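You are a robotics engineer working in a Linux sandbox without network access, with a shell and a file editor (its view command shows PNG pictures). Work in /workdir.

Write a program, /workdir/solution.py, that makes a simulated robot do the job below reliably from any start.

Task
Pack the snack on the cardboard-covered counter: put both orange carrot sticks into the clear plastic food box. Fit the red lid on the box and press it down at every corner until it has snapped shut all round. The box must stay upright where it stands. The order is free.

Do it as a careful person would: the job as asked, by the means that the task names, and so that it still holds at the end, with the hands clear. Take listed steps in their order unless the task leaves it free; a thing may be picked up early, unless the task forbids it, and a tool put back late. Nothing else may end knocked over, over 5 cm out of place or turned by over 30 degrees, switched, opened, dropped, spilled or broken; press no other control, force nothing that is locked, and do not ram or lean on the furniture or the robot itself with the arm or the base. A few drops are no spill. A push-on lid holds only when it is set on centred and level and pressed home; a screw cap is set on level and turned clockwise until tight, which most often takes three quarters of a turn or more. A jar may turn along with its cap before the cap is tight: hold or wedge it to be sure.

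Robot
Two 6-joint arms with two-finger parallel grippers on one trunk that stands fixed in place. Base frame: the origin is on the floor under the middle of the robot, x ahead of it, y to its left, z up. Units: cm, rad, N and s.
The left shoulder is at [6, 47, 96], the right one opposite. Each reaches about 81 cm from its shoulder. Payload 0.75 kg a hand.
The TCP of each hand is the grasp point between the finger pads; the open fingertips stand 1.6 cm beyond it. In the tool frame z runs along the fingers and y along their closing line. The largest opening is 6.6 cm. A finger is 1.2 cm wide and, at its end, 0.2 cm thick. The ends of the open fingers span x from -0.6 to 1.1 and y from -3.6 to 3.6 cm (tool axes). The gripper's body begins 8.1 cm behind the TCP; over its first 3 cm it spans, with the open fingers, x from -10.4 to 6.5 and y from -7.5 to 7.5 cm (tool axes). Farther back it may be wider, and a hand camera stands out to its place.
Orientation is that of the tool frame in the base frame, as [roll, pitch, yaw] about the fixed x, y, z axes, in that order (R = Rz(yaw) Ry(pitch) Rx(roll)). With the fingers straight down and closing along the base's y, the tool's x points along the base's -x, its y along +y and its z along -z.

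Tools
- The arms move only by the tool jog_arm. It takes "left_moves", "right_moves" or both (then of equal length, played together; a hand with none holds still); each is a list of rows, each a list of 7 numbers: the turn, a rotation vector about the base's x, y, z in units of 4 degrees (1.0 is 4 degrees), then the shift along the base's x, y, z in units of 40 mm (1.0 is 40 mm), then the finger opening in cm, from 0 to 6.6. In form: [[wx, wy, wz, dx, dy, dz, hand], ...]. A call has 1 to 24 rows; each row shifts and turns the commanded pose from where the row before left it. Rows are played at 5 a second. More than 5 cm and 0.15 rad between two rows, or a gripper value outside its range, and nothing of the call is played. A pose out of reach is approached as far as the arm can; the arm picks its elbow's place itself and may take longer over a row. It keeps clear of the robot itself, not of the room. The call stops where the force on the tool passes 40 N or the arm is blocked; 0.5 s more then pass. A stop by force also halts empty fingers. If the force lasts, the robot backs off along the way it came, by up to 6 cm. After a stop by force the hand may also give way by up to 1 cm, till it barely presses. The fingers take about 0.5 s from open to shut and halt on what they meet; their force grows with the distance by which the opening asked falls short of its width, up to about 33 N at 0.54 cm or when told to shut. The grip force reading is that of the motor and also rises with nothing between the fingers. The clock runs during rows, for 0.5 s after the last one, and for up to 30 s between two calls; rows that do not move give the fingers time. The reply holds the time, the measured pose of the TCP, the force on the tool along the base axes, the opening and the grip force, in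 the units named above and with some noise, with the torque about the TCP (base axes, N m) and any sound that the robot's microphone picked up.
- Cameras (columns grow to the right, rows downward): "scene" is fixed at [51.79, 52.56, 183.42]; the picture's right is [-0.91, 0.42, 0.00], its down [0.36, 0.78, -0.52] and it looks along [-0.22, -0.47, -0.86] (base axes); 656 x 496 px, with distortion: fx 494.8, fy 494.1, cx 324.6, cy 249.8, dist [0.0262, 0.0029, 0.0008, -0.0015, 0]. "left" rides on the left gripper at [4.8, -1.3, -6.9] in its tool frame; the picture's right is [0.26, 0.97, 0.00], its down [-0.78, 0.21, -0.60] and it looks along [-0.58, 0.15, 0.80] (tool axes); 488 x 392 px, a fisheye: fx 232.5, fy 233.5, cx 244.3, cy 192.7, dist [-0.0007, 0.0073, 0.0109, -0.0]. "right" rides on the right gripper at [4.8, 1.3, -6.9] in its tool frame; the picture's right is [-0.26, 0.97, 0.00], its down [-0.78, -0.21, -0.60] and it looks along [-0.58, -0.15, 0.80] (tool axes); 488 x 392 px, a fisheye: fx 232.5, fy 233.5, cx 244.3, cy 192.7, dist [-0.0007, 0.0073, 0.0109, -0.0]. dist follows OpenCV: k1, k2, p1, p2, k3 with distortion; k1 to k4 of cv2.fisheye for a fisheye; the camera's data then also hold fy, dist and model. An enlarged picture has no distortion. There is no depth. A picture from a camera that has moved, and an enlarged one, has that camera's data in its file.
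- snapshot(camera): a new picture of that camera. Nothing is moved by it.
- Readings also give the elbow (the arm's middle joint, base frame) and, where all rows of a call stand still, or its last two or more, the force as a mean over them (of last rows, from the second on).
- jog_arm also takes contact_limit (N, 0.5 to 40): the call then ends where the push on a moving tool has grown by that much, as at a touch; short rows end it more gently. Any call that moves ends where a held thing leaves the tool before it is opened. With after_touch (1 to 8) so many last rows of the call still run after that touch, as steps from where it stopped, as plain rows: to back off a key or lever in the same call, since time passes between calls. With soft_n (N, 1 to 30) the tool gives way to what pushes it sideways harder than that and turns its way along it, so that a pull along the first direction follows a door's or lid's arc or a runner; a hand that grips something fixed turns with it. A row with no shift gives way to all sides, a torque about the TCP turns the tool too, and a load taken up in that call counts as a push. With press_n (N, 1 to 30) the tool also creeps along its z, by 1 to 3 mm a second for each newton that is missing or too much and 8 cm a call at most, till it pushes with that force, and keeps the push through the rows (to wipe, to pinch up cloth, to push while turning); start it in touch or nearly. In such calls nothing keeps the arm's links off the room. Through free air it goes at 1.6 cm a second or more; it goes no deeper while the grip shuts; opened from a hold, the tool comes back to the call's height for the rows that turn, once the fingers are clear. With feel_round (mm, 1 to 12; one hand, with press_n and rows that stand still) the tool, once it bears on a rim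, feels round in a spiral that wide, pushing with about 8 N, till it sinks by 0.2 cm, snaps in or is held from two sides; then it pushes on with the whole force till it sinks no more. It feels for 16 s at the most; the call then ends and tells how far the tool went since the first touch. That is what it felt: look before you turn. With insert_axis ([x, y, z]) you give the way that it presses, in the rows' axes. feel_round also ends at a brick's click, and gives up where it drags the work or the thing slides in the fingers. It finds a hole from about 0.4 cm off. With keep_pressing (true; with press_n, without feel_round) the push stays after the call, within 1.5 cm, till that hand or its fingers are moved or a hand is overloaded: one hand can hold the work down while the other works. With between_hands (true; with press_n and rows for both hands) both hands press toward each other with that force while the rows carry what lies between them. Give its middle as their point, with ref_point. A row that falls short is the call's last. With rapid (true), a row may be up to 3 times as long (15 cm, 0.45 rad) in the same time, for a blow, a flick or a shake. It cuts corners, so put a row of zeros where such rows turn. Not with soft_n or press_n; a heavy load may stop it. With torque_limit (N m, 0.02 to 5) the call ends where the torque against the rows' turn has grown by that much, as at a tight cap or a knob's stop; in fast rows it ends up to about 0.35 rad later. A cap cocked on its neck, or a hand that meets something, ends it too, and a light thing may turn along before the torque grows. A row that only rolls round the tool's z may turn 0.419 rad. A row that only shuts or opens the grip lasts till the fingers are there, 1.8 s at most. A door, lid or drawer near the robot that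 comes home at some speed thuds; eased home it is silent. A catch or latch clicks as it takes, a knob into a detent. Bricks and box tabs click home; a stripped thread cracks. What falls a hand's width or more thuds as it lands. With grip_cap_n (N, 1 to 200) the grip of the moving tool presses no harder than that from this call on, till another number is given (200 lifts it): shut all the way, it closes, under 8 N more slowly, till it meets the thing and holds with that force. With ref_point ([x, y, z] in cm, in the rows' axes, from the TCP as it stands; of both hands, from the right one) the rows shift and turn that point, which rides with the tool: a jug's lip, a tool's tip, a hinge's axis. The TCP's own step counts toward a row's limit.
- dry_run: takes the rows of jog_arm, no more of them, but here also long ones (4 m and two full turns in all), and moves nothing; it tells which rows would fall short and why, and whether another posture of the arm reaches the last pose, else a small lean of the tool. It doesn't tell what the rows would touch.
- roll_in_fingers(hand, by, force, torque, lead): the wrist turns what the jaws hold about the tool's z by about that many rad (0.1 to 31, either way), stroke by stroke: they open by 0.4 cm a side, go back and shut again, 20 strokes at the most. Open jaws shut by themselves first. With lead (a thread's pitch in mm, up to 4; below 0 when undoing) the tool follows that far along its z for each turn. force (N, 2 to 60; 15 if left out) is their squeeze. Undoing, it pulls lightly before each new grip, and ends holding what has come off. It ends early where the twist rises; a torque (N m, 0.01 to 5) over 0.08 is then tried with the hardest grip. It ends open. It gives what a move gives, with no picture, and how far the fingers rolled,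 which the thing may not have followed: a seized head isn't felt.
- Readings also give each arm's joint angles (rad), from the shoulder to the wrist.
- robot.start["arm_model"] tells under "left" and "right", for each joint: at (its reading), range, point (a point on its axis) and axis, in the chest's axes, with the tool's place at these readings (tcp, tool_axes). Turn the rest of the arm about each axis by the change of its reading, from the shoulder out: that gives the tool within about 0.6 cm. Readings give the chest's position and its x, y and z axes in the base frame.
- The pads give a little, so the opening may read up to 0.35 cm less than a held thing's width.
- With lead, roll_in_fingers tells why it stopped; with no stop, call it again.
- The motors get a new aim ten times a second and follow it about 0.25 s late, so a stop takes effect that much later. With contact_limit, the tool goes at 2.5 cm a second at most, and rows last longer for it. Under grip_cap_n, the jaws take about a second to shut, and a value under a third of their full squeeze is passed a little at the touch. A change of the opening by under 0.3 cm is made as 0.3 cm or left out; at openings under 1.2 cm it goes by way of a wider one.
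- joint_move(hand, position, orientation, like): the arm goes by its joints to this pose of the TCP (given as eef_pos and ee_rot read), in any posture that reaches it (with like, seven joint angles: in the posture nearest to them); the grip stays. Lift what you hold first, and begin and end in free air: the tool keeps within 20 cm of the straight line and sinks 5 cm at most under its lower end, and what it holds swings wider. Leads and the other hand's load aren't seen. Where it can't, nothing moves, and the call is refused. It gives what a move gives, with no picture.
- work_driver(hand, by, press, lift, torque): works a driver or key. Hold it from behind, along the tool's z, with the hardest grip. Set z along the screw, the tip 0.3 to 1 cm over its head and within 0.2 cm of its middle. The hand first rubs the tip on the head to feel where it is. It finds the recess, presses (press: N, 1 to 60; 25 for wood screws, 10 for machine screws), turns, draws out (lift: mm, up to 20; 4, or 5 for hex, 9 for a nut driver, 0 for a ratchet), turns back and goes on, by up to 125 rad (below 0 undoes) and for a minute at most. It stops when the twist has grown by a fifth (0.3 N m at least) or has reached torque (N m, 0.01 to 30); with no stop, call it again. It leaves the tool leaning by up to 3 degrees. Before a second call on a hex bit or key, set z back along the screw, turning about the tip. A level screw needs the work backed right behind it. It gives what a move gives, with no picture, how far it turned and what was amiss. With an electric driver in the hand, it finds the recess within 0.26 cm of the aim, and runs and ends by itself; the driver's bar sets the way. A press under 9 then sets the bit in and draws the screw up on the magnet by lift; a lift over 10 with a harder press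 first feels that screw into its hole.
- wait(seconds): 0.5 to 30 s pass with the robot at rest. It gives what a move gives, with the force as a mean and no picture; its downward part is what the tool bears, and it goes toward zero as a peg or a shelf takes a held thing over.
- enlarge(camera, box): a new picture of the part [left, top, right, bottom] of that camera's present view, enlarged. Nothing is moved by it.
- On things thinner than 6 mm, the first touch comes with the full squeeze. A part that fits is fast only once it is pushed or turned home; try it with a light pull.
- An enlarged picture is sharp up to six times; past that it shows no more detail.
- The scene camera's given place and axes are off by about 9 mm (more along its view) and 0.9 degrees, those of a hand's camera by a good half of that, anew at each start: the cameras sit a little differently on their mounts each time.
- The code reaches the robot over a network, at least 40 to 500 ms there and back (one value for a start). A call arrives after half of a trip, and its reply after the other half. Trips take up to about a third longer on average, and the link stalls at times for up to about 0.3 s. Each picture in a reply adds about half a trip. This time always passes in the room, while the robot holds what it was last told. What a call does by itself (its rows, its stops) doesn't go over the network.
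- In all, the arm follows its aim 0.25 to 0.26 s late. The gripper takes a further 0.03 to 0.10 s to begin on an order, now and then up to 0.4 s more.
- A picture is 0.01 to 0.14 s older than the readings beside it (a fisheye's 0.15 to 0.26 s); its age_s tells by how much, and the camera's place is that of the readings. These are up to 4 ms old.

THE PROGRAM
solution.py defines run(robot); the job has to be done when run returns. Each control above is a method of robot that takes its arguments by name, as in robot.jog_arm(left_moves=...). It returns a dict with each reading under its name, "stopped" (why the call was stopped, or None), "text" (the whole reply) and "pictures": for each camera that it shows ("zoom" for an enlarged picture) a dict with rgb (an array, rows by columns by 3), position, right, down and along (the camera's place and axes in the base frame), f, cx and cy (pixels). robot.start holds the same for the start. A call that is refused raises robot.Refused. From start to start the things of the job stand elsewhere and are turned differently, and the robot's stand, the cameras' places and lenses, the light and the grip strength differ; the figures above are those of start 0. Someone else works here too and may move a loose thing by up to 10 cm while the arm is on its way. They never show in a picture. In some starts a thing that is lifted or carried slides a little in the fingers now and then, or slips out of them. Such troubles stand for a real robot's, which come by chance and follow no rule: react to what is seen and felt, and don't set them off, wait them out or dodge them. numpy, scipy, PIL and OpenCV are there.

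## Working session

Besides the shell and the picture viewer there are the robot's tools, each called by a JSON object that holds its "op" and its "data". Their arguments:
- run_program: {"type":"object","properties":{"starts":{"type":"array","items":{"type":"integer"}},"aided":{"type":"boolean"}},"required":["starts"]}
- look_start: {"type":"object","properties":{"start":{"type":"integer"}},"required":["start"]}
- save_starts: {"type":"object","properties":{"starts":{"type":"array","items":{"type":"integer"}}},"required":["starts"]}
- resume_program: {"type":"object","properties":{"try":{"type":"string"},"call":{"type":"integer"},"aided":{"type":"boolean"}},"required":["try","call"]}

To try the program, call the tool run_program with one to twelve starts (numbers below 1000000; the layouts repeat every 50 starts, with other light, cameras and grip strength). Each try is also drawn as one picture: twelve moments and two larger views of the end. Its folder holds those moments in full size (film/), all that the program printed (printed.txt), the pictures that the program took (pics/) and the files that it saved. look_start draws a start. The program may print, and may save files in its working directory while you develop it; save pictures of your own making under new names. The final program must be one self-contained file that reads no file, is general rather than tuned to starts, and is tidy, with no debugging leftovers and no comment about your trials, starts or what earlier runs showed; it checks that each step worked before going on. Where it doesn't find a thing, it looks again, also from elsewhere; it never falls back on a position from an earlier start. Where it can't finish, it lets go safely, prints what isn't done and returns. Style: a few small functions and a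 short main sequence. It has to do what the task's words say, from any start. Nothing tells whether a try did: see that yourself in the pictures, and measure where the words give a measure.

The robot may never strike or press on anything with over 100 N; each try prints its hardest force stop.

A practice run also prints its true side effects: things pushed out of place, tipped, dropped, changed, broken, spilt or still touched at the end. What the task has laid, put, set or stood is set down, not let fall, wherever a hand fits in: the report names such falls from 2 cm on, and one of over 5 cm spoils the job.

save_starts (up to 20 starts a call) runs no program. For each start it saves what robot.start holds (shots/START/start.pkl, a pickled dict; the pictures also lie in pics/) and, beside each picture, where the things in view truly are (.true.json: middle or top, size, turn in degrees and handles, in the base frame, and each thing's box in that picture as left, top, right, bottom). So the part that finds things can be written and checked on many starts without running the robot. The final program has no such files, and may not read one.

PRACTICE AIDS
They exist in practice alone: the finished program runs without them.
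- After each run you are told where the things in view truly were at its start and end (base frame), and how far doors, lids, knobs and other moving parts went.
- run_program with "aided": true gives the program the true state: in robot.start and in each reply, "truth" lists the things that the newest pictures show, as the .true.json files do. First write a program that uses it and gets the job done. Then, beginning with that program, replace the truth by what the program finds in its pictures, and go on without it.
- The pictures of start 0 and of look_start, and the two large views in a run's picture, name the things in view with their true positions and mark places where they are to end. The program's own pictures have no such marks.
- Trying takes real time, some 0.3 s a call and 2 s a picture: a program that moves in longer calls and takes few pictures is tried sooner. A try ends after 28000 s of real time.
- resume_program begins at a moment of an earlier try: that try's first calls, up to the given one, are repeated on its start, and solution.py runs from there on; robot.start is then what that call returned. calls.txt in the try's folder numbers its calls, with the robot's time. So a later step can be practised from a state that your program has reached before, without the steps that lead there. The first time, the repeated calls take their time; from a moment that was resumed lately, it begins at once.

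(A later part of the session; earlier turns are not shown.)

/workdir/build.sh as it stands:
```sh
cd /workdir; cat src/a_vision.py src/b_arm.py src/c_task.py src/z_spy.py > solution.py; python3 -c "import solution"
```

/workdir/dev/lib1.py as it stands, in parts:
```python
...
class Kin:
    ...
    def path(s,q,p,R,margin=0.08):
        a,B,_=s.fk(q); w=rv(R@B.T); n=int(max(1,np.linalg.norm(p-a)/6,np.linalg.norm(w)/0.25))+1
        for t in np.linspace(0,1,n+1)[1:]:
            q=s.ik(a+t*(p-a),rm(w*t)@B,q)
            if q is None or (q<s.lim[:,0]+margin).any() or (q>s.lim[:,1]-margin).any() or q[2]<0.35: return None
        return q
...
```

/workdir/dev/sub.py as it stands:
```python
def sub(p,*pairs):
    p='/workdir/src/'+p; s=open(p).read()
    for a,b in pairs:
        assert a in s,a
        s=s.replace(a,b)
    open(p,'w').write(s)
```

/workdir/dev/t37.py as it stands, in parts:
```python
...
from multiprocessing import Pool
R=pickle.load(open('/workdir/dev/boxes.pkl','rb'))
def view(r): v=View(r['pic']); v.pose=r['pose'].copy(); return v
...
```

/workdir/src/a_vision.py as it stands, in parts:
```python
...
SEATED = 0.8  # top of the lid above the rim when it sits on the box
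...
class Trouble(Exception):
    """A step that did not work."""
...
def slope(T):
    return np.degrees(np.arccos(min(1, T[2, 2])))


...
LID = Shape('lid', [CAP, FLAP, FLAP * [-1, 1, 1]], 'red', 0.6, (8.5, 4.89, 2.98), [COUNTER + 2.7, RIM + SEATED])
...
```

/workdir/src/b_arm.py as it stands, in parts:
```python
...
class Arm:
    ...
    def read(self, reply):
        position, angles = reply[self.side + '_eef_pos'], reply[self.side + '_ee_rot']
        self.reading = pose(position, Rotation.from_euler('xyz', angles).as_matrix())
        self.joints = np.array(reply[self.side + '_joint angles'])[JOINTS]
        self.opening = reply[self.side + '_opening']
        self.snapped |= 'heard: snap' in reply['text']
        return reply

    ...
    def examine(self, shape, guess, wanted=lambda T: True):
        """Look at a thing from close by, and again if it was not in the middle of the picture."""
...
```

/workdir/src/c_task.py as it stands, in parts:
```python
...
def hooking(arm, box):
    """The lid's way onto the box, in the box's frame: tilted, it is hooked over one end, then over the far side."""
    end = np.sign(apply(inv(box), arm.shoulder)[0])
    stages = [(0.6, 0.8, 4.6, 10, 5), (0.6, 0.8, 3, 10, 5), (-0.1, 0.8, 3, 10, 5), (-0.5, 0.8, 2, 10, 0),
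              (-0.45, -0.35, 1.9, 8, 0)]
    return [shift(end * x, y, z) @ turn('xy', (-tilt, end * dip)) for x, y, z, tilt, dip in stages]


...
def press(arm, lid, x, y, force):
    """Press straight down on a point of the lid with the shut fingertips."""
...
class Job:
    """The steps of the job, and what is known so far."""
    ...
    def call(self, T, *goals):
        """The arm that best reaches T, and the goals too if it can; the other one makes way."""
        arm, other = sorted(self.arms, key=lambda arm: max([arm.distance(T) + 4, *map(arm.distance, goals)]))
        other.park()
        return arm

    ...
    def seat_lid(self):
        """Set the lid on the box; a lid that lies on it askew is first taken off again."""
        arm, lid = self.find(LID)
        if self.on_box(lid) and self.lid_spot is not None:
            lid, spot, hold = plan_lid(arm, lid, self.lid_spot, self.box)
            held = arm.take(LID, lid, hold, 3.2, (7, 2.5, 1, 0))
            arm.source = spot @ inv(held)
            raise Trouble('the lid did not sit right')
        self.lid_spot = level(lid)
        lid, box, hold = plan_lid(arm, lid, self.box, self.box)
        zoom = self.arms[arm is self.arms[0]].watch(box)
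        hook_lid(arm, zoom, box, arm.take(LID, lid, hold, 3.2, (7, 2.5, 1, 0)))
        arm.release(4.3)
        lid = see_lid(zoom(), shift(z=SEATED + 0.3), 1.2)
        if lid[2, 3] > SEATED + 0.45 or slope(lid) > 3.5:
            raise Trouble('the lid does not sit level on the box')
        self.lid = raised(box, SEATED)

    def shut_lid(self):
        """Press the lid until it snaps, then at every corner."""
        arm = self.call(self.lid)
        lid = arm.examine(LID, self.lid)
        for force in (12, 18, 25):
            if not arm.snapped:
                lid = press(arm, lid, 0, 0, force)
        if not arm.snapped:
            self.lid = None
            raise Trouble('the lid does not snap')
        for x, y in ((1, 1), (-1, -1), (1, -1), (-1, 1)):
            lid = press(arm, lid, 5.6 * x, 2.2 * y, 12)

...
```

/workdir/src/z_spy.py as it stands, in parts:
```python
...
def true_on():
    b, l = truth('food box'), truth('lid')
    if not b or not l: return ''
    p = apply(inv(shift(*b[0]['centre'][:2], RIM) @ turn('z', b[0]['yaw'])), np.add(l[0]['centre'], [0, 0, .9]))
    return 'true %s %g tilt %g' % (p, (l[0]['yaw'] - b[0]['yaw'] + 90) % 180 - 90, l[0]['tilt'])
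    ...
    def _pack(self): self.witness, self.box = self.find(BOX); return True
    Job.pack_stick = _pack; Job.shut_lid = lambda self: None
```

```bash
cd /workdir; cat src/b_arm.py
```

```text
# ---------------------------------------------------------------- arms

DOWN = turn('y', 180)
JOINTS = [0, 1, 3, 4, 5, 6]  # the reading of the third joint is a placeholder
LEVER = np.array([1, 1, 1, 8, 8, 8])  # weighs turns against shifts
BODY = np.vstack([block((-3.5, 3.5), np.linspace(-7.5, 7.5, 9), [-8.1]),  # of the gripper, with its cameras
                  block((4, 6.3), (-2.3, 2.3), (-6.3, -8.2)), block((-10.4, -6.5), (-2.5, 2.5), [-8.1])])
HAND = np.vstack([BODY, *(block((-0.38 * s, 1 + 0.26 * s), (-1.2 - 0.32 * s, 1.2 + 0.32 * s), [TIP - s])
                          for s in np.linspace(0, 6.5, 14))])


class Arm:
    """One arm: its kinematics, its moves and the camera on its hand."""

    def __init__(self, robot, side):
        self.robot, self.side = robot, side
        model, chest = robot.start['arm_model'][side], [0, 0, robot.start['chest position'][2]]
        self.zero, self.limits, axes, points = (np.array(model[k])[JOINTS] for k in ('at', 'range', 'axis', 'point'))
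        self.axes, self.points = axes / norm(axes, axis=1, keepdims=True), points + chest
        self.home = pose(np.add(model['tcp'], chest), Rotation.from_matrix(np.transpose(model['tool_axes'])).as_matrix())
        self.limits[[2, 4], 0] = 0.6, 0.05  # keeps elbow and wrist bent
        self.shoulder = self.points[1]
        self.slack = np.array([0.002, 0.012, 0.006, 0.003, 0.003, 0.003])  # by how much each joint trails
        self.way = np.zeros(6)  # in which direction each joint last moved
        self.skew = np.eye(3)  # turns the hand as read into the hand as its camera finds it
        self.grip, self.snapped = OPEN, False
        self.hull, self.source = HAND, None  # the hand with what it holds, and the tool's pose to put that back
        self.read(robot.start)
        self.mount, self.mount_quality = np.eye(4), 0
        self.calibrate(robot.start['pictures'][side])

    def read(self, reply):
        position, angles = reply[self.side + '_eef_pos'], reply[self.side + '_ee_rot']
        self.reading = pose(position, Rotation.from_euler('xyz', angles).as_matrix())
        self.joints = np.array(reply[self.side + '_joint angles'])[JOINTS]
        self.opening = reply[self.side + '_opening']
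        self.snapped |= 'heard: snap' in reply['text']
        return reply

    def skewed(self, T):
        return pose(T[:3, 3], self.skew @ T[:3, :3])

    @property
    def pose(self):
        return self.skewed(self.reading)

    def forward(self, joints):
        """The tool's pose and its Jacobian."""
        T, axes, points = np.eye(4), [], []
        for axis, point, angle in zip(self.axes, self.points, joints - self.zero):
            axes.append(T[:3, :3] @ axis)
            points.append(apply(T, point))
            R = cv2.Rodrigues(axis * angle)[0]
            T = T @ pose(point - R @ point, R)
        T = T @ self.home
        return T, np.c_[np.cross(axes, T[:3, 3] - points), axes].T

    def solve(self, goal, joints, margin):
        """The joint angles next to the given ones that come nearest to goal, and the miss."""
        goal = pose(goal[:3, 3], self.skew.T @ goal[:3, :3])
        low, high = (self.limits + [margin, -margin]).T
        for _ in range(40):
            T, J = self.forward(joints)
            error, J = difference(T, goal) * LEVER, J * LEVER[:, None]
            for _ in range(2):  # the second time without the joints that run into a limit
                step = np.linalg.solve(J.T @ J + 0.1 * np.eye(6), J.T @ error)
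                J = J * ~((joints <= low) & (step < 0) | (joints >= high) & (step > 0))
            joints = np.clip(joints + step / max(1, 4 * np.abs(step).max()), low, high)
            if norm(step) < 1e-4:
                break
        return joints, norm(error)

    def posture(self, goal, margin=0.15):
        """The usual joint angles for goal, and the miss."""
        found = []
        for roll in (0, 2, -2):
            found.append(self.solve(goal, np.array([self.zero[0], 0, 1.3, 0, 1.3, roll]), margin))
            if found[-1][1] < 0.1:
                break
        return min(found, key=lambda entry: entry[1])

    def trace(self, joints, poses, stride, margin=0.05):
        """Joint angles and miss at each point of the straight ways from pose to pose."""
        path = [self.solve(poses[0], joints, -0.5)]
        for start, goal in zip(poses, poses[1:]):
            route = difference(start, goal)
            count = int(max(norm(route[:3]), 25 * norm(route[3:])) / stride) + 1
            for k in range(1, count + 1):
                path.append(self.solve(moved(start, route * k / count), path[-1][0], margin))
        return zip(*path)

    def follows(self, poses):
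        """Whether the tool can go straight from pose to pose."""
        joints, miss = self.posture(poses[0])
        return miss < 0.1 and max(list(self.trace(joints, poses, 4, 0.15))[1]) < 0.3

    def distance(self, T):
        return norm(T[:2, 3] - self.shoulder[:2])

    def stretch(self, goal):
        """Distance from the shoulder to the wrist at that pose."""
        return norm((goal @ shift(z=-20))[:3, 3] - self.shoulder)

    def play(self, steps, **options):
        """Play steps (shift, turn) of the commanded pose, split to fit the limits of a row."""
        rows = []
        for step in steps:
            count = int(max(norm(step[:3]) / 4.8, norm(step[3:]) / 0.145)) + 1
            rows += [[*np.degrees(step[3:]) / 4 / count, *step[:3] / 4 / count, self.grip]] * count
        for i in range(0, len(rows), 24):
            moves = {self.side + '_moves': np.array(rows[i:i + 24]).tolist()}
            stopped = self.read(self.robot.jog_arm(**moves, **options))['stopped']
            if stopped:
                self.way = np.zeros(6)
                raise Trouble(f'the {self.side} arm was stopped: {stopped}')

    def go(self, *goals, stride=3.0):
        """Move straight through goals, leading each joint by its slack; how far each falls short."""
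        path, _ = self.trace(self.joints, [self.pose, *goals], stride)
        aims = [path[0] + self.way * self.slack]
        for here, there in zip(path, path[1:]):
            self.way = np.where(np.abs(there - here) > 4e-4, np.sign(there - here), self.way)
            aims += [q + self.way * self.slack for q in ([here, there] if len(aims) == 1 else [there])]
        aims = [self.forward(q)[0] for q in aims]
        self.play([difference(a, b) for a, b in zip(aims, aims[1:])])
        return (path[-1] - self.solve(self.pose, self.joints, -0.5)[0]) * self.way

    def settle(self, goal, within=0.1, stride=1.2, corrections=3):
        """Go to goal and correct until the readings show it, learning the joints' slack."""
        self.go(goal, stride=stride)
        for _ in range(corrections):
            if norm(difference(self.pose, goal) * [1, 1, 1, 10, 10, 10]) < within:
                break
            self.slack = np.clip(self.slack + 0.4 * self.go(goal), 0.001, 0.024)

    def lifted(self, T):
        """The tool's pose, raised if need be until the hand and what it holds are above the things."""
        return raised(T, max(0, RIM + 3.5 - apply(T, self.hull)[:, 2].min()))

    def travel(self, goal, grip=None):
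        """Rise above the things, cross over (by the joints if a straight way fails) and come down on goal."""
        if self.lifted(self.pose)[2, 3] > self.pose[2, 3] + 0.5:
            self.go(self.lifted(self.pose))
        self.grip = self.grip if grip is None else grip
        route, last = [self.lifted(goal)], self.posture(self.lifted(goal), 0.05)[0]
        path, misses = self.trace(self.joints, [self.pose, *route], 4)
        if max(misses) > 1.5 or np.abs(path[-1] - last).max() > 0.3:
            steps = np.linspace(path[0], last, int(np.abs(last - path[0]).max() / 0.11) + 2)
            route = [self.lifted(self.skewed(self.forward(q)[0])) for q in steps[1:]]
        self.go(*route, goal, stride=4)

    def fingers(self, opening):
        self.grip = opening
        self.play([np.zeros(6)] * 3)

    def park(self):
        rest = shift(20, self.shoulder[1], 114) @ turn('y', -15) @ DOWN
        if apart(self.pose, rest) > 4:
            self.travel(rest, OPEN)

    def leaning(self, target, lean, bearing=None):
        """The tool at target, pointing down and away from the shoulder (or along bearing)."""
        x, y, _ = target - self.shoulder
        bearing = np.degrees(np.arctan2(y, x)) if bearing is None else bearing
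        return shift(*target) @ turn('ZY', (bearing, -lean)) @ DOWN

    def tipped(self, T, offset):
        """T, tipped outward about its origin until the arm is long enough for T @ offset."""
        axis = np.cross(T[:3, 3] - self.shoulder, [0, 0, 1])
        poses = [moved(T, np.r_[0, 0, 0, angle * axis / norm(axis)]) for angle in np.arange(0, 1.2, 0.04)]
        return next((T for T in poses if self.stretch(T @ offset) < 57.8), poses[-1])

    def face(self, T, distance, grip=None):
        """Go to where the camera sees T's origin past the fingers, with the tool turned much like T."""
        side = np.sign(self.shoulder[1])
        back = pose(-np.array([4.8, -1.3 * side, -6.9]) - distance * np.array([-0.36, 0.1 * side, 0.93]))
        self.travel(self.tipped(T, back) @ back, grip)

    def calibrate(self, picture):
        """Find how the camera sits on the hand from the open fingers in its picture."""
        tool, quality = fit(View(picture), FINGERS, self.reading, 1.2, (0.5, 0.5, 0.7, 0.4, 0.4, 0.4))
        if quality >= self.mount_quality:
            self.mount, self.mount_quality = inv(tool) @ self.reading, quality

    def look(self):
        self.read(self.robot.wait(seconds=0.5))
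        picture = self.robot.snapshot(camera=self.side)['pictures'][self.side]
        if self.mount_quality < 0.5 and self.opening > OPEN - 0.1:
            self.calibrate(picture)
        return View(picture, self.pose @ self.mount @ inv(self.reading))

    def locate(self, shape, guess, wanted=lambda T: True):
        """Find a thing around guess. Box and lid stand level on the counter, so they show how the hand is skewed."""
        for T, merit in sightings(self.look(), shape, guess[:2, 3], (13, 13)):
            if merit > 0.4 and wanted(T):
                break
        else:
            raise Trouble(f'the {self.side} camera does not find the {shape.name}')
        T = T if T[:2, 0] @ guess[:2, 0] > 0 else T @ turn('z', 180)
        if shape is CARROT:
            return level(T)
        in_hand, skew = inv(self.pose) @ T, level(T)[:3, :3] @ T[:3, :3].T @ self.skew
        if slope(skew) < 9 and (shape is BOX or T[2, 3] < RIM - 1.5):
            self.skew = skew
        elif shape is BOX:
            raise Trouble('the box does not seem to stand level')
        return self.pose @ in_hand

    def examine(self, shape, guess, wanted=lambda T: True):
        """Look at a thing from close by, and again if it was not in the middle of the picture."""
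        for _ in range(3):
            self.face(self.leaning(guess[:3, 3], -10), 25, OPEN)
            before, guess = guess, self.locate(shape, guess, wanted)
            if apart(before, guess) < 5:
                break
        return guess

    def close_in(self, shape, T, tools, doubt=(1, 1, 1, 3, 3, 3)):
        """Go through tool poses given in a thing's frame, measuring the thing anew at each but the last."""
        reach, least = (0.75, 0.3) if shape is BOX else (3, 0.4)
        for tool in tools[:-1]:
            self.settle(T @ tool, within=0.3, stride=2)
            T, quality = fit(self.look(), shape, T, reach, doubt)
            print('  close', shape.name, six(T), '%.2f' % quality, tshort(shape.name))
            if quality < least:
                raise Trouble(f'the {shape.name} is no longer where it was')
            reach, doubt = 0.6, (0.4, 0.4, 0.4, 1.5, 1.5, 1.5)
        self.settle(T @ tools[-1])
        return T

    def measure_held(self, shape, hold):
        """The held thing's pose in the tool's frame; it must still lie much as it was gripped."""
        T, quality = fit(self.look(), shape, self.pose @ inv(hold), 2, (1, 1, 0.5, 8, 8, 8))
        held = inv(self.pose) @ T
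        slip = difference(np.eye(4), hold @ held)
        print('  held', shape.name, six(hold @ held), '%.2f' % quality, self.opening, tshort(shape.name))
        if self.opening < 0.6 or quality < 0.4 or norm(slip[:3]) > 2 or norm(slip[4:] if shape is CARROT else slip[3:]) > 0.3:
            raise Trouble(f'the {shape.name} is not held properly')
        return held

    def take(self, shape, T, hold, opening, gaps):
        """Grip a thing and lift it; its pose in the tool's frame."""
        self.travel(T @ hold @ shift(z=-gaps[0]), opening)
        self.close_in(shape, T, [hold @ shift(z=-gap) for gap in gaps])
        self.hull, self.source = np.vstack([HAND, apply(inv(hold), np.vstack(shape.parts))]), self.pose
        self.fingers(0)
        print('  gripped', self.opening, tshort(shape.name))
        self.go(raised(self.pose, 4), stride=1.5)
        return self.measure_held(shape, hold)

    def let_go(self, opening):
        self.hull, self.source = HAND, None
        self.fingers(opening)

    def release(self, opening):
        """Open the fingers and draw them back without lifting what lies between them."""
        self.let_go(opening)
        self.go(raised(self.pose @ shift(z=-2), -0.4), self.pose @ shift(z=-5), stride=1)

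    def put_back(self):
        """Set down what the hand holds where it came from."""
        if apart(self.pose, self.source) > 1.5:
            self.travel(raised(self.source, 2))
        self.settle(raised(self.source, 2))
        self.go(raised(self.source, 0.6), stride=0.7)
        self.release(3.6)

    def watch(self, box):
        """Aim the camera at the box from the side; a function that takes enlarged pictures in the box's frame."""
        self.face(self.leaning(box[:3, 3], 27, -85 * np.sign(self.shoulder[1])), 31, OPEN)
        box = self.locate(BOX, box)
        view = self.look()
        corners = view.pixels(apply(box, block((-10.5, 10.5), (-6.5, 6.5), (-6, 6))))
        frame = np.clip([corners.min(0), corners.max(0)], 0, view.rgb.shape[1::-1]).astype(int).ravel().tolist()

        def zoom(origin):
            picture = self.robot.enlarge(camera=self.side, box=frame)['pictures']['zoom']
            return View(picture, inv(origin) @ view.correction)

        box, quality = fit(zoom(np.eye(4)), BOX, box, 0.8)
        print('  watch', six(box), '%.2f' % quality)
        if quality < 0.5:
            raise Trouble(f'the {self.side} camera does not see the box clearly')
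        return lambda: zoom(box)
```

```bash
cd /workdir; cat src/a_vision.py; cat dev/o.sh dev/h.sh; cat mk.sh; cat dev/exp_press.py
```

```text
"""Pack two carrot sticks into the clear box, set the red lid on it and press it shut.

Poses are 4x4 matrices in the base frame (cm). A thing's frame lies in the middle of its
top, x along its length. Things are found by templates and measured by fitting outlines.
"""
from collections import namedtuple
from itertools import product

import cv2
import numpy as np
from numpy.linalg import inv, norm
from scipy.optimize import least_squares
from scipy.spatial.transform import Rotation

COUNTER = 91.5  # height of the counter
RIM = COUNTER + 6.1  # top of the box
SEATED = 0.8  # top of the lid above the rim when it sits on the box
TIP = 1.57  # fingertips beyond the TCP
OPEN = 6.6
CELL = 0.2  # grid of the plan views


class Trouble(Exception):
    """A step that did not work."""


# ---------------------------------------------------------------- geometry

def pose(position=(0, 0, 0), rotation=np.eye(3)):
    T = np.eye(4)
    T[:3, :3], T[:3, 3] = rotation, position
    return T


def shift(x=0, y=0, z=0):
    return pose((x, y, z))


def turn(axes, degrees):
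    return pose(rotation=Rotation.from_euler(axes, degrees, degrees=True).as_matrix())


def twist(v):
    return pose(v[:3], cv2.Rodrigues(np.array(v[3:], float))[0])


def apply(T, points):
    return points @ T[:3, :3].T + T[:3, 3]


def difference(A, B):
    """Shift and rotation vector that lead from pose A to pose B, in base axes."""
    return np.r_[B[:3, 3] - A[:3, 3], cv2.Rodrigues(B[:3, :3] @ A[:3, :3].T)[0].ravel()]


def moved(T, v):
    """Pose T shifted and turned about its own origin by v, given in base axes."""
    return pose(T[:3, 3] + v[:3], twist(v)[:3, :3] @ T[:3, :3])


def raised(T, height):
    return shift(z=height) @ T


def apart(A, B):
    """Distance between two poses, seen from above."""
    return norm(A[:2, 3] - B[:2, 3])


def heading(T):
    return np.degrees(np.arctan2(T[1, 0], T[0, 0]))


def slope(T):
    return np.degrees(np.arccos(min(1, T[2, 2])))


def level(T):
    return shift(*T[:3, 3]) @ turn('z', heading(T))


def outside(points, half_length, half_width, radius):
    """Signed distance from a rounded rectangle, seen from above."""
    q = np.abs(points[..., :2]) - [half_length - radius, half_width - radius]
    return norm(np.maximum(q, 0), axis=-1) + np.minimum(q.max(-1), 0) - radius


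def ring(half_length, half_width, radius, z):
    a = np.linspace(0, np.pi / 2, 6)
    corner = np.c_[half_length + radius * (np.cos(a) - 1), half_width + radius * (np.sin(a) - 1), 0 * a + z]
    return np.vstack([corner * [x, y, 1] for x in (1, -1) for y in (1, -1)])


def block(xs, ys, zs):
    return np.array(list(product(xs, ys, zs)), float)


# parts: convex point sets; colour: the picture channel that is high inside; tops: heights to try
Shape = namedtuple('Shape', 'name parts colour contrast size tops')
FLAP = block((8.3, 8.52), (-2.48, 2.48), (-0.66, -2.75))
FINGER = np.vstack([block((0, 0.98), (3.28, 3.33), [TIP]), block((-0.6, 1.68), (3.28, 4.4), [-1.5])])
CAP = np.vstack([ring(8.5 - d, 4.89 - d, 2.98 - d, z) for d, z in ((0.52, 0), (0.21, -0.11), (0, -0.35), (0, -1.8))])
FLANGE = np.vstack([ring(8.1, 4.47, 2.5, 0), ring(8.1, 4.47, 2.5, -0.35)])
TUB = np.vstack([ring(7.72, 4.09, 2.12, -0.35), ring(7.19, 3.56, 2.12, -5.65), ring(6.89, 3.26, 1.82, -6.1)])
STICK = np.vstack([ring(5 - d, 0.585 - d, 0.3 - d, -0.55 + z * s)
                   for d, z in ((0.29, 0.54), (0.09, 0.45), (0, 0.24)) for s in (1, -1)])
LID = Shape('lid', [CAP, FLAP, FLAP * [-1, 1, 1]], 'red', 0.6, (8.5, 4.89, 2.98), [COUNTER + 2.7, RIM + SEATED])
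BOX = Shape('box', [FLANGE, TUB], 'pale', 0.06, (8.1, 4.47, 2.5), RIM + np.array([0, 1, -1, 2, -2]))
CARROT = Shape('carrot stick', [STICK], 'orange', 0.3, (5, 0.7, 0.2), [COUNTER + 1.1])
FINGERS = Shape('fingers', [FINGER, FINGER * [1, -1, 1]], 'dark', 0.3, None, None)


# ---------------------------------------------------------------- pictures

class View:
    """A picture with its camera's pose and the colour channels that tell things apart."""

    def __init__(self, picture, correction=np.eye(4)):
        self.picture, self.correction = picture, correction
        axes = np.c_[picture['right'], picture['down'], picture['along']]
        self.pose = correction @ pose(picture['position'], Rotation.from_matrix(axes).as_matrix())
        self.rgb = cv2.GaussianBlur(picture['rgb'].astype(np.float32), (0, 0), 0.8)
        r, g, b = self.rgb.transpose(2, 0, 1) + 8
        self.colour = dict(pale=b / r, dark=1 - np.tanh((r / 110) ** 2),
                           red=np.tanh((np.minimum(r - 3 * g + 2 * b, 2 * (r - g)) - 8) / r / 0.3),
                           orange=np.clip(np.minimum(0.56 * r - b, 2 * (g - b) - 0.15 * r) / r / 0.2, 0, 1))
        opaque = (self.colour['red'] > 0.3) | (self.colour['orange'] > 0.3) | (r < 60)
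        self.colour['pale'][cv2.dilate(np.uint8(opaque), np.ones((5, 5))) > 0] = np.nan

    def pixels(self, points):
        x, y, z = apply(inv(self.pose), points).T
        p, k = self.picture, self.picture.get('dist', np.zeros(5))
        if p.get('model') == 'fisheye':
            t = np.arctan2(np.hypot(x, y), z)
            m = t * np.polyval([*k[3::-1], 1], t * t) / (np.hypot(x, y) + 1e-9)
        else:
            z = np.maximum(z, 1e-3)
            m = np.polyval([k[1], k[0], 1], (x * x + y * y) / (z * z)) / z
        return np.c_[p['cx'] + p['f'] * x * m, p['cy'] + p.get('fy', p['f']) * y * m]

    def scale(self, point):
        """Pixels per cm at that point."""
        return self.picture['f'] / norm(point - self.pose[:3, 3])

    def plan(self, colour, centre, half):
        """A channel laid onto the level plane through centre, and the places of its cells."""
        xs, ys = (c + np.arange(-h, h, CELL) for c, h in zip(centre, half))
        grid = np.stack(np.broadcast_arrays(xs[None], ys[:, None], centre[2]), -1)
        image = cv2.GaussianBlur(self.colour[colour], (0, 0), 0.4 * CELL * self.scale(centre))
        return sample(image, self.pixels(grid.reshape(-1, 3)).reshape(len(ys), -1, 2)), grid


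def sample(image, pixels):
    u, v = np.moveaxis(pixels, -1, 0).astype(np.float32)
    return cv2.remap(image, u, v, cv2.INTER_LINEAR, borderValue=(np.nan,) * 3)


def directions(image, floor):
    """Directions of an image's slopes, with and without sign; slopes under floor fade out."""
    dy, dx = np.nan_to_num(np.gradient(image))
    dx, dy = (dx, dy) / np.sqrt(dx * dx + dy * dy + floor * floor)
    return [dx, dy, dx * dx - dy * dy, 2 * dx * dy]


def search(view, shape, centre, half):
    """The best (pose, score) matches of a level shape's border, with its top within half of centre."""
    below, band = {'pale': (0.15, 0.25), 'red': (0.8, 1.5), 'orange': (0.5, 0.7)}[shape.colour]
    n, headings = 52, np.arange(0, 180, 4)
    image, grid = view.plan(shape.colour, np.subtract(centre, [0, 0, below]), np.add(half, n * CELL))
    layers = directions(image, 0.004) if shape is BOX else [np.nan_to_num(image)]
    cells = CELL * block(range(-n, n + 1), range(-n, n + 1), [0])[:, [1, 0, 2]]
    scores = []
    for angle in headings:
        d = outside(apply(turn('z', -angle), cells), *shape.size).reshape(2 * n + 1, -1)
        inner, outer = (d < 0) & (d > -band), (d > 0) & (d < band)
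        if shape is BOX:
            kernels = [k * (inner | outer) / (inner | outer).sum() / 2 for k in directions(-d, 1e-6)]
        else:
            kernels = [inner / inner.sum() - outer / outer.sum()]
        scores.append(sum(cv2.filter2D(a, -1, k) for a, k in zip(layers, kernels))[n:-n, n:-n])
    scores, grid, found = np.array(scores), grid[n:-n, n:-n], []
    for _ in range(4 if shape is CARROT else 2):
        k, j, i = np.unravel_index(scores.argmax(), scores.shape)
        T = shift(*grid[j, i, :2], centre[2]) @ turn('z', headings[k])
        found.append((T, scores[k, j, i]))
        scores[:, outside(apply(inv(T), grid), *((5.5, 1.1, 1) if shape is CARROT else (0.8, 0.8, 0.8))) < 0] = -1
    return found


def outline(shape, T, whole_flange=False):
    """Points and directions on the silhouette, in the shape's frame; T is its pose in the camera."""
    def flat(points):
        p = apply(T, points)
        return np.float32(1000 * p[:, :2] / np.maximum(p[:, 2:], 0.5))

    hulls = [part[cv2.convexHull(flat(part), returnPoints=False)[:, 0]] for part in shape.parts]
    points, ways = [], []
    for i, hull in enumerate(hulls):
        sides = np.roll(hull, -1, 0) - hull
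        ends = np.r_[0, np.cumsum(norm(sides, axis=1))]
        along = np.arange(0, ends[-1], 0.25)
        k = np.searchsorted(ends, along, 'right') - 1
        d = sides[k] / np.diff(ends)[k, None]
        p = hull[k] + d * (along - ends[k])[:, None]
        covers = [flat(h) for h in hulls[:i] + ([] if whole_flange else hulls[i + 1:])]
        seen = [all(cv2.pointPolygonTest(c, uv, False) < 0 for c in covers) for uv in flat(p).tolist()]
        points.append(p[seen])
        ways.append(d[seen])
    return np.vstack(points), np.vstack(ways)


def edges(view, shape, T, reach):
    """For each outline point: the picture's edge within reach (cm), its normal, its weight, and if it is in view."""
    points, ways = outline(shape, inv(view.pose) @ T, shape is BOX and reach < 0.25)
    at = view.pixels(apply(T, points))
    tangent = view.pixels(apply(T, points + 0.01 * ways)) - at
    tangent /= norm(tangent, axis=1, keepdims=True) + 1e-12
    normal = tangent[:, ::-1] * [1, -1]
    scale = view.scale(T[:3, 3])
    span = int(max(2, reach * scale))
    offsets = np.arange(-span - 3, span + 4)

    def across(image):
        return np.mean([sample(image, (at + a * tangent)[:, None] + offsets[:, None] * normal[:, None])
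                        for a in (-1.5, 0, 1.5)], 0)

    colour = across(view.colour[shape.colour])
    drop = np.nan_to_num(colour[:, 1:-5] - colour[:, 5:-1]) / shape.contrast
    if shape.colour == 'pale':
        steep = np.nan_to_num(colour[:, 1:-3] - colour[:, 3:-1])
    else:
        rgb = across(view.rgb)
        steep = np.nan_to_num(norm(rgb[:, 1:-3] - rgb[:, 3:-1], axis=2))
        drop = np.minimum(drop, 1.3) * np.clip(1 - 1.5 * np.nan_to_num(colour[:, 6:]), 0, 1)
    a, b, c = steep[:, :-2], steep[:, 1:-1], steep[:, 2:]
    weight = np.minimum(drop, 1) * ((drop > 0.15) & (b >= a) & (b > c) & (b > 0))
    merit = weight * np.abs(b) ** 0.15 * np.exp(-0.5 * (offsets[3:-3] / span) ** 2)
    best = np.arange(len(at)), merit.argmax(1)
    offset = (offsets[3:-3] + 0.5 * (a - c) / np.minimum(a - 2 * b + c, -1e-9))[best] * (weight[best] > 0)
    return points, at + normal * offset[:, None], normal / scale, weight[best], ~np.isnan(colour).any(1)


def descend(view, shape, rough, guess, reach, doubt):
    """Fit an outline from coarse to fine, at first with the rough shape."""
    def misfit(T):
        return ((view.pixels(apply(T, points)) - at) * normal).sum(1)

    T, stiffness = guess, 1 / np.r_[doubt[:3], np.radians(doubt[3:])] ** 2
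    for span in np.geomspace(reach, 0.12, 9)[np.r_[0, 0, 0:9]]:
        points, at, normal, weight, in_view = edges(view, shape if span < 0.25 else rough, T, span)
        for tolerance in np.maximum(0.05, span * 0.7 ** np.arange(1, 5)):
            r = misfit(T)
            J = np.array([misfit(T @ twist(d)) - r for d in 1e-4 * np.eye(6)]) / 1e-4
            W = J * weight / (1 + (r / tolerance) ** 2) / 0.1 ** 2
            pull = W @ r + stiffness * difference(np.eye(4), inv(guess) @ T)
            T = T @ twist(-np.linalg.solve(W @ J.T + np.diag(stiffness), pull))
    return T, np.mean(weight * (np.abs(misfit(T)) < 0.1)) / np.sqrt(max(in_view.mean(), 0.4))


def fit(view, shape, guess, reach, doubt=(3, 3, 3, 10, 10, 10)):
    """The pose whose outline matches the picture, and the quality of the match (0 to 1).

    reach: how far off the guess's outline may be (cm); doubt: its spread (cm, degrees).
    The box is clear and shows several outlines, so its flange is also tried by itself.
    """
    starts = [BOX, BOX._replace(parts=[FLANGE])] if shape is BOX else [shape]
    return max((descend(view, shape, rough, guess, reach, doubt) for rough in starts), key=lambda result: result[1])


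def sightings(view, shape, middle, half):
    """The likely (pose, merit) of a shape within half of middle, the best first."""
    found, distinct = [], []
    for top in shape.tops:
        for guess, score in search(view, shape, np.r_[middle, top], half):
            if score > 0.2:
                T, quality = fit(view, shape, guess, 1.2, (2, 2, 2, 6, 6, 6))
                found.append((quality * min(1, score * (2 if shape is BOX else 1.25)) / (1 + (slope(T) / 20) ** 2), T, quality, score))
    for merit, T, quality, score in sorted(found, key=lambda entry: -entry[0]):
        if all(apart(T, other) > 3 for other, _ in distinct):
            distinct.append((T, merit))
            if half[0] < 20: print('    sight', shape.name, T[:3, 3].round(1), 'm %.2f q %.2f s %.2f' % (merit, quality, score))
    return distinct
# o.sh RUN from-pattern : compact view of a log
grep -v "sight \|stick plan" /workdir/runs/$1/out.txt | sed 's/  */ /g; s/\[ /[/g; s/ \]/]/g; s/, /,/g; s/carrot stick/car/; s/(the readings.*//' | cut -c1-${2:-170}
# h.sh RUN... : hooking summary
for r in "$@"; do echo "== $r"; grep "see \|goal\|^!\|lid plan\|held lid\|gripped\|^  box" /workdir/runs/$r/out.txt | sed 's/  */ /g; s/\[ /[/g; s/ \]/]/g; s/, /,/g' | awk '/goal/{n++; next} /lid plan/{n=0} {if (!($1=="see" && n>0 && n<3)) print ($1=="see"?n:""), $0}' | cut -c1-130; done
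# mk.sh exp RUN
(cat src/a_vision.py src/b_arm.py src/c_task.py src/z_spy.py; echo "RUN = '$2'"; cat dev/$1.py) > solution.py

def _run(robot):
    import glob, os
    now = robot.start
    for f in glob.glob('/workdir/runs/02*/log.pkl'):
        pass
    first = pickle.load(open('/workdir/runs/%s/log.pkl' % RUN, 'rb'))[0][3]
    robot.start = first
    job = Job(robot)
    r = robot.wait(seconds=0.5)
    for a in job.arms: a.read(r)
    job.arms[0].park()
    arm = job.arms[1]
    t = [x for x in first['truth'] if x['name'] == 'food box'][0]
    lid = arm.examine(LID, shift(*t['centre'][:2], RIM + 1) @ turn('z', t['yaw']))
    print('! lid', six(lid), true_on())
    lid = press(arm, lid, 0, 0, 8); print('! after centre', true_on(), arm.snapped, tshort('food box'))
    if not arm.snapped:
        tip = shift(-1, 0, -TIP)
        tool = arm.tipped(arm.leaning(apply(lid, np.array([0, 0, 0])), 15), tip) @ tip
        arm.settle(raised(tool, 0.4))
        r = arm.read(robot.jog_arm(right_moves=[[0, 0, 0, 0, 0, 0, 0]] * 12, press_n=12, insert_axis=[0, 0, -1], feel_round=6))
        print('! after feel', true_on(), arm.snapped, tshort('food box'), r['stopped'], r['text'][-400:].replace('\n', ' / ') if 0 else '')
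        arm.go(raised(arm.pose, 5), stride=1.5); print('! lifted', true_on())
```

```bash
cd /workdir; cat > /tmp/e.py <<'E'
import sys; sys.path.insert(0,'/workdir/dev')
from sub import sub
sub('c_task.py',
("(-0.5, 0.8, 2, 10, 0),\n              (-0.45, -0.35, 1.9, 8, 0)]", "(-0.5, 0.8, 1.9, 10, 0),\n              (-0.45, -0.3, 1.78, 9.5, 0)]"),
("if lid[2, 3] > SEATED + 0.45 or slope(lid) > 3.5:", "if lid[2, 3] > SEATED + 0.8 or slope(lid) > 5.5:"),
("for force in (12, 18, 25):", "for force in (12, 20):"),
)
E
python3 /tmp/e.py; python3 - <<'E'
s=open('/workdir/src/z_spy.py').read()
s=s.replace("    Job.pack_stick = _pack; Job.shut_lid = lambda self: None","""    def _shut(self):
        arm = self.call(self.lid); lid = arm.examine(LID, self.lid)
        for force in (12, 20):
            if not arm.snapped: lid = press(arm, lid, 0, 0, force)
        print('! snapped', arm.snapped, true_on())
        if not arm.snapped: self.lid = None; raise Trouble('the lid does not snap')
    Job.pack_stick = _pack; Job.shut_lid = _shut""")
open('/workdir/src/z_spy.py','w').write(s)
E
sh build.sh; cat dev/fake.py | head -60; (time python3 dev/fake.py 0) 2>&1 | tail -15
```

```text
"""kinematic stand-in, only to catch coding errors"""
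import pickle,sys,json,numpy as np,os,time
sys.path.insert(0,'/workdir')
import solution as S
class Fake:
    class Refused(Exception): pass
    def __init__(s,n):
        s.start=pickle.load(open(f'/workdir/shots/{n}/start.pkl','rb')); s.start['truth']=s.T=json.load(open(f'/workdir/shots/{n}/pics/000_scene.true.json'))['things']; s.r=dict(s.start); s.r['t']=0
        if hasattr(S,'Spy'): S.Spy(s)
        s.A={k:S.Arm(s,k) for k in('left','right')}; s.shut=0
        for A in s.A.values(): A.limits[[2,4],0]=.03,-1.8
    def jog_arm(s,**k):
        s.r=dict(s.r); s.r['text']='heard: snap' if 'press_n' in k else ''; s.r['t']+=.5
        for side,A in s.A.items():
            for row in k.get(side+'_moves',[]):
                v=np.r_[np.array(row[3:6])*4,np.radians(row[:3])*4]; assert np.linalg.norm(v[:3])<5 and np.linalg.norm(v[3:])<.15; s.r['t']+=.2
                A.reading=S.moved(A.reading,v); A.joints,m=A.solve(A.reading,A.joints,0)
                if m>1: print('! miss',m,A.joints)
                s.shut+=row[6]==2.1 and s.r[side+'_opening']<2
                s.r[side+'_eef_pos']=A.reading[:3,3]; s.r[side+'_ee_rot']=S.Rotation.from_matrix(A.reading[:3,:3]).as_euler('xyz'); s.r[side+'_joint angles']=np.insert(A.joints,2,0); s.r[side+'_opening']=max(row[6],1.1 if s.shut<2 else 1.9)
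        return s.r
    def snapshot(s,**k): return dict(pictures=s.start['pictures'],text='')
    def enlarge(s,**k): return dict(pictures=dict(zoom=s.start['pictures']['scene']),text='')
    def wait(s,**k): return s.r
if __name__=='__main__':
    os.chdir('/tmp'); F=Fake(int(sys.argv[1]))
    def sight(v,sh,mid,half):
        L=[t for t in F.T if t['name']=={'box':'food box'}.get(sh.name,sh.name)]
        if sh is S.CARROT: L=L[F.shut:]
        return [(S.shift(*t['centre'][:2],t['centre'][2]+t['size'][2]/2)@S.turn('z',t['yaw']),.9) for t in L] if not(sh is S.LID and abs(mid[1]-L[0]['centre'][1])>10 and half[0]<20) else [(S.shift(*mid,98.4)@S.turn('z',[t for t in F.T if t['name']=='food box'][0]['yaw']),.9)]
    S.sightings=sight; S.sticks_in=lambda v,b:F.shut
    if hasattr(S,'_fit'): S._fit=lambda v,sh,g,r,d:(g,1.)
    else: S.fit=lambda v,sh,g,r,d=0:(g,1.)
    t=time.time(); S.run(F); o=open('out.txt').read(); print(o[o.index('Traceback'):] if 'Traceback' in o else '',time.time()-t)
! snapped True true [ -0.25 -28.57  -3.4 ] -79 tilt 0
! end 71 73.90000000000038
 1.2819843292236328

real	0m2.007s
user	0m2.074s
sys	0m0.107s
```

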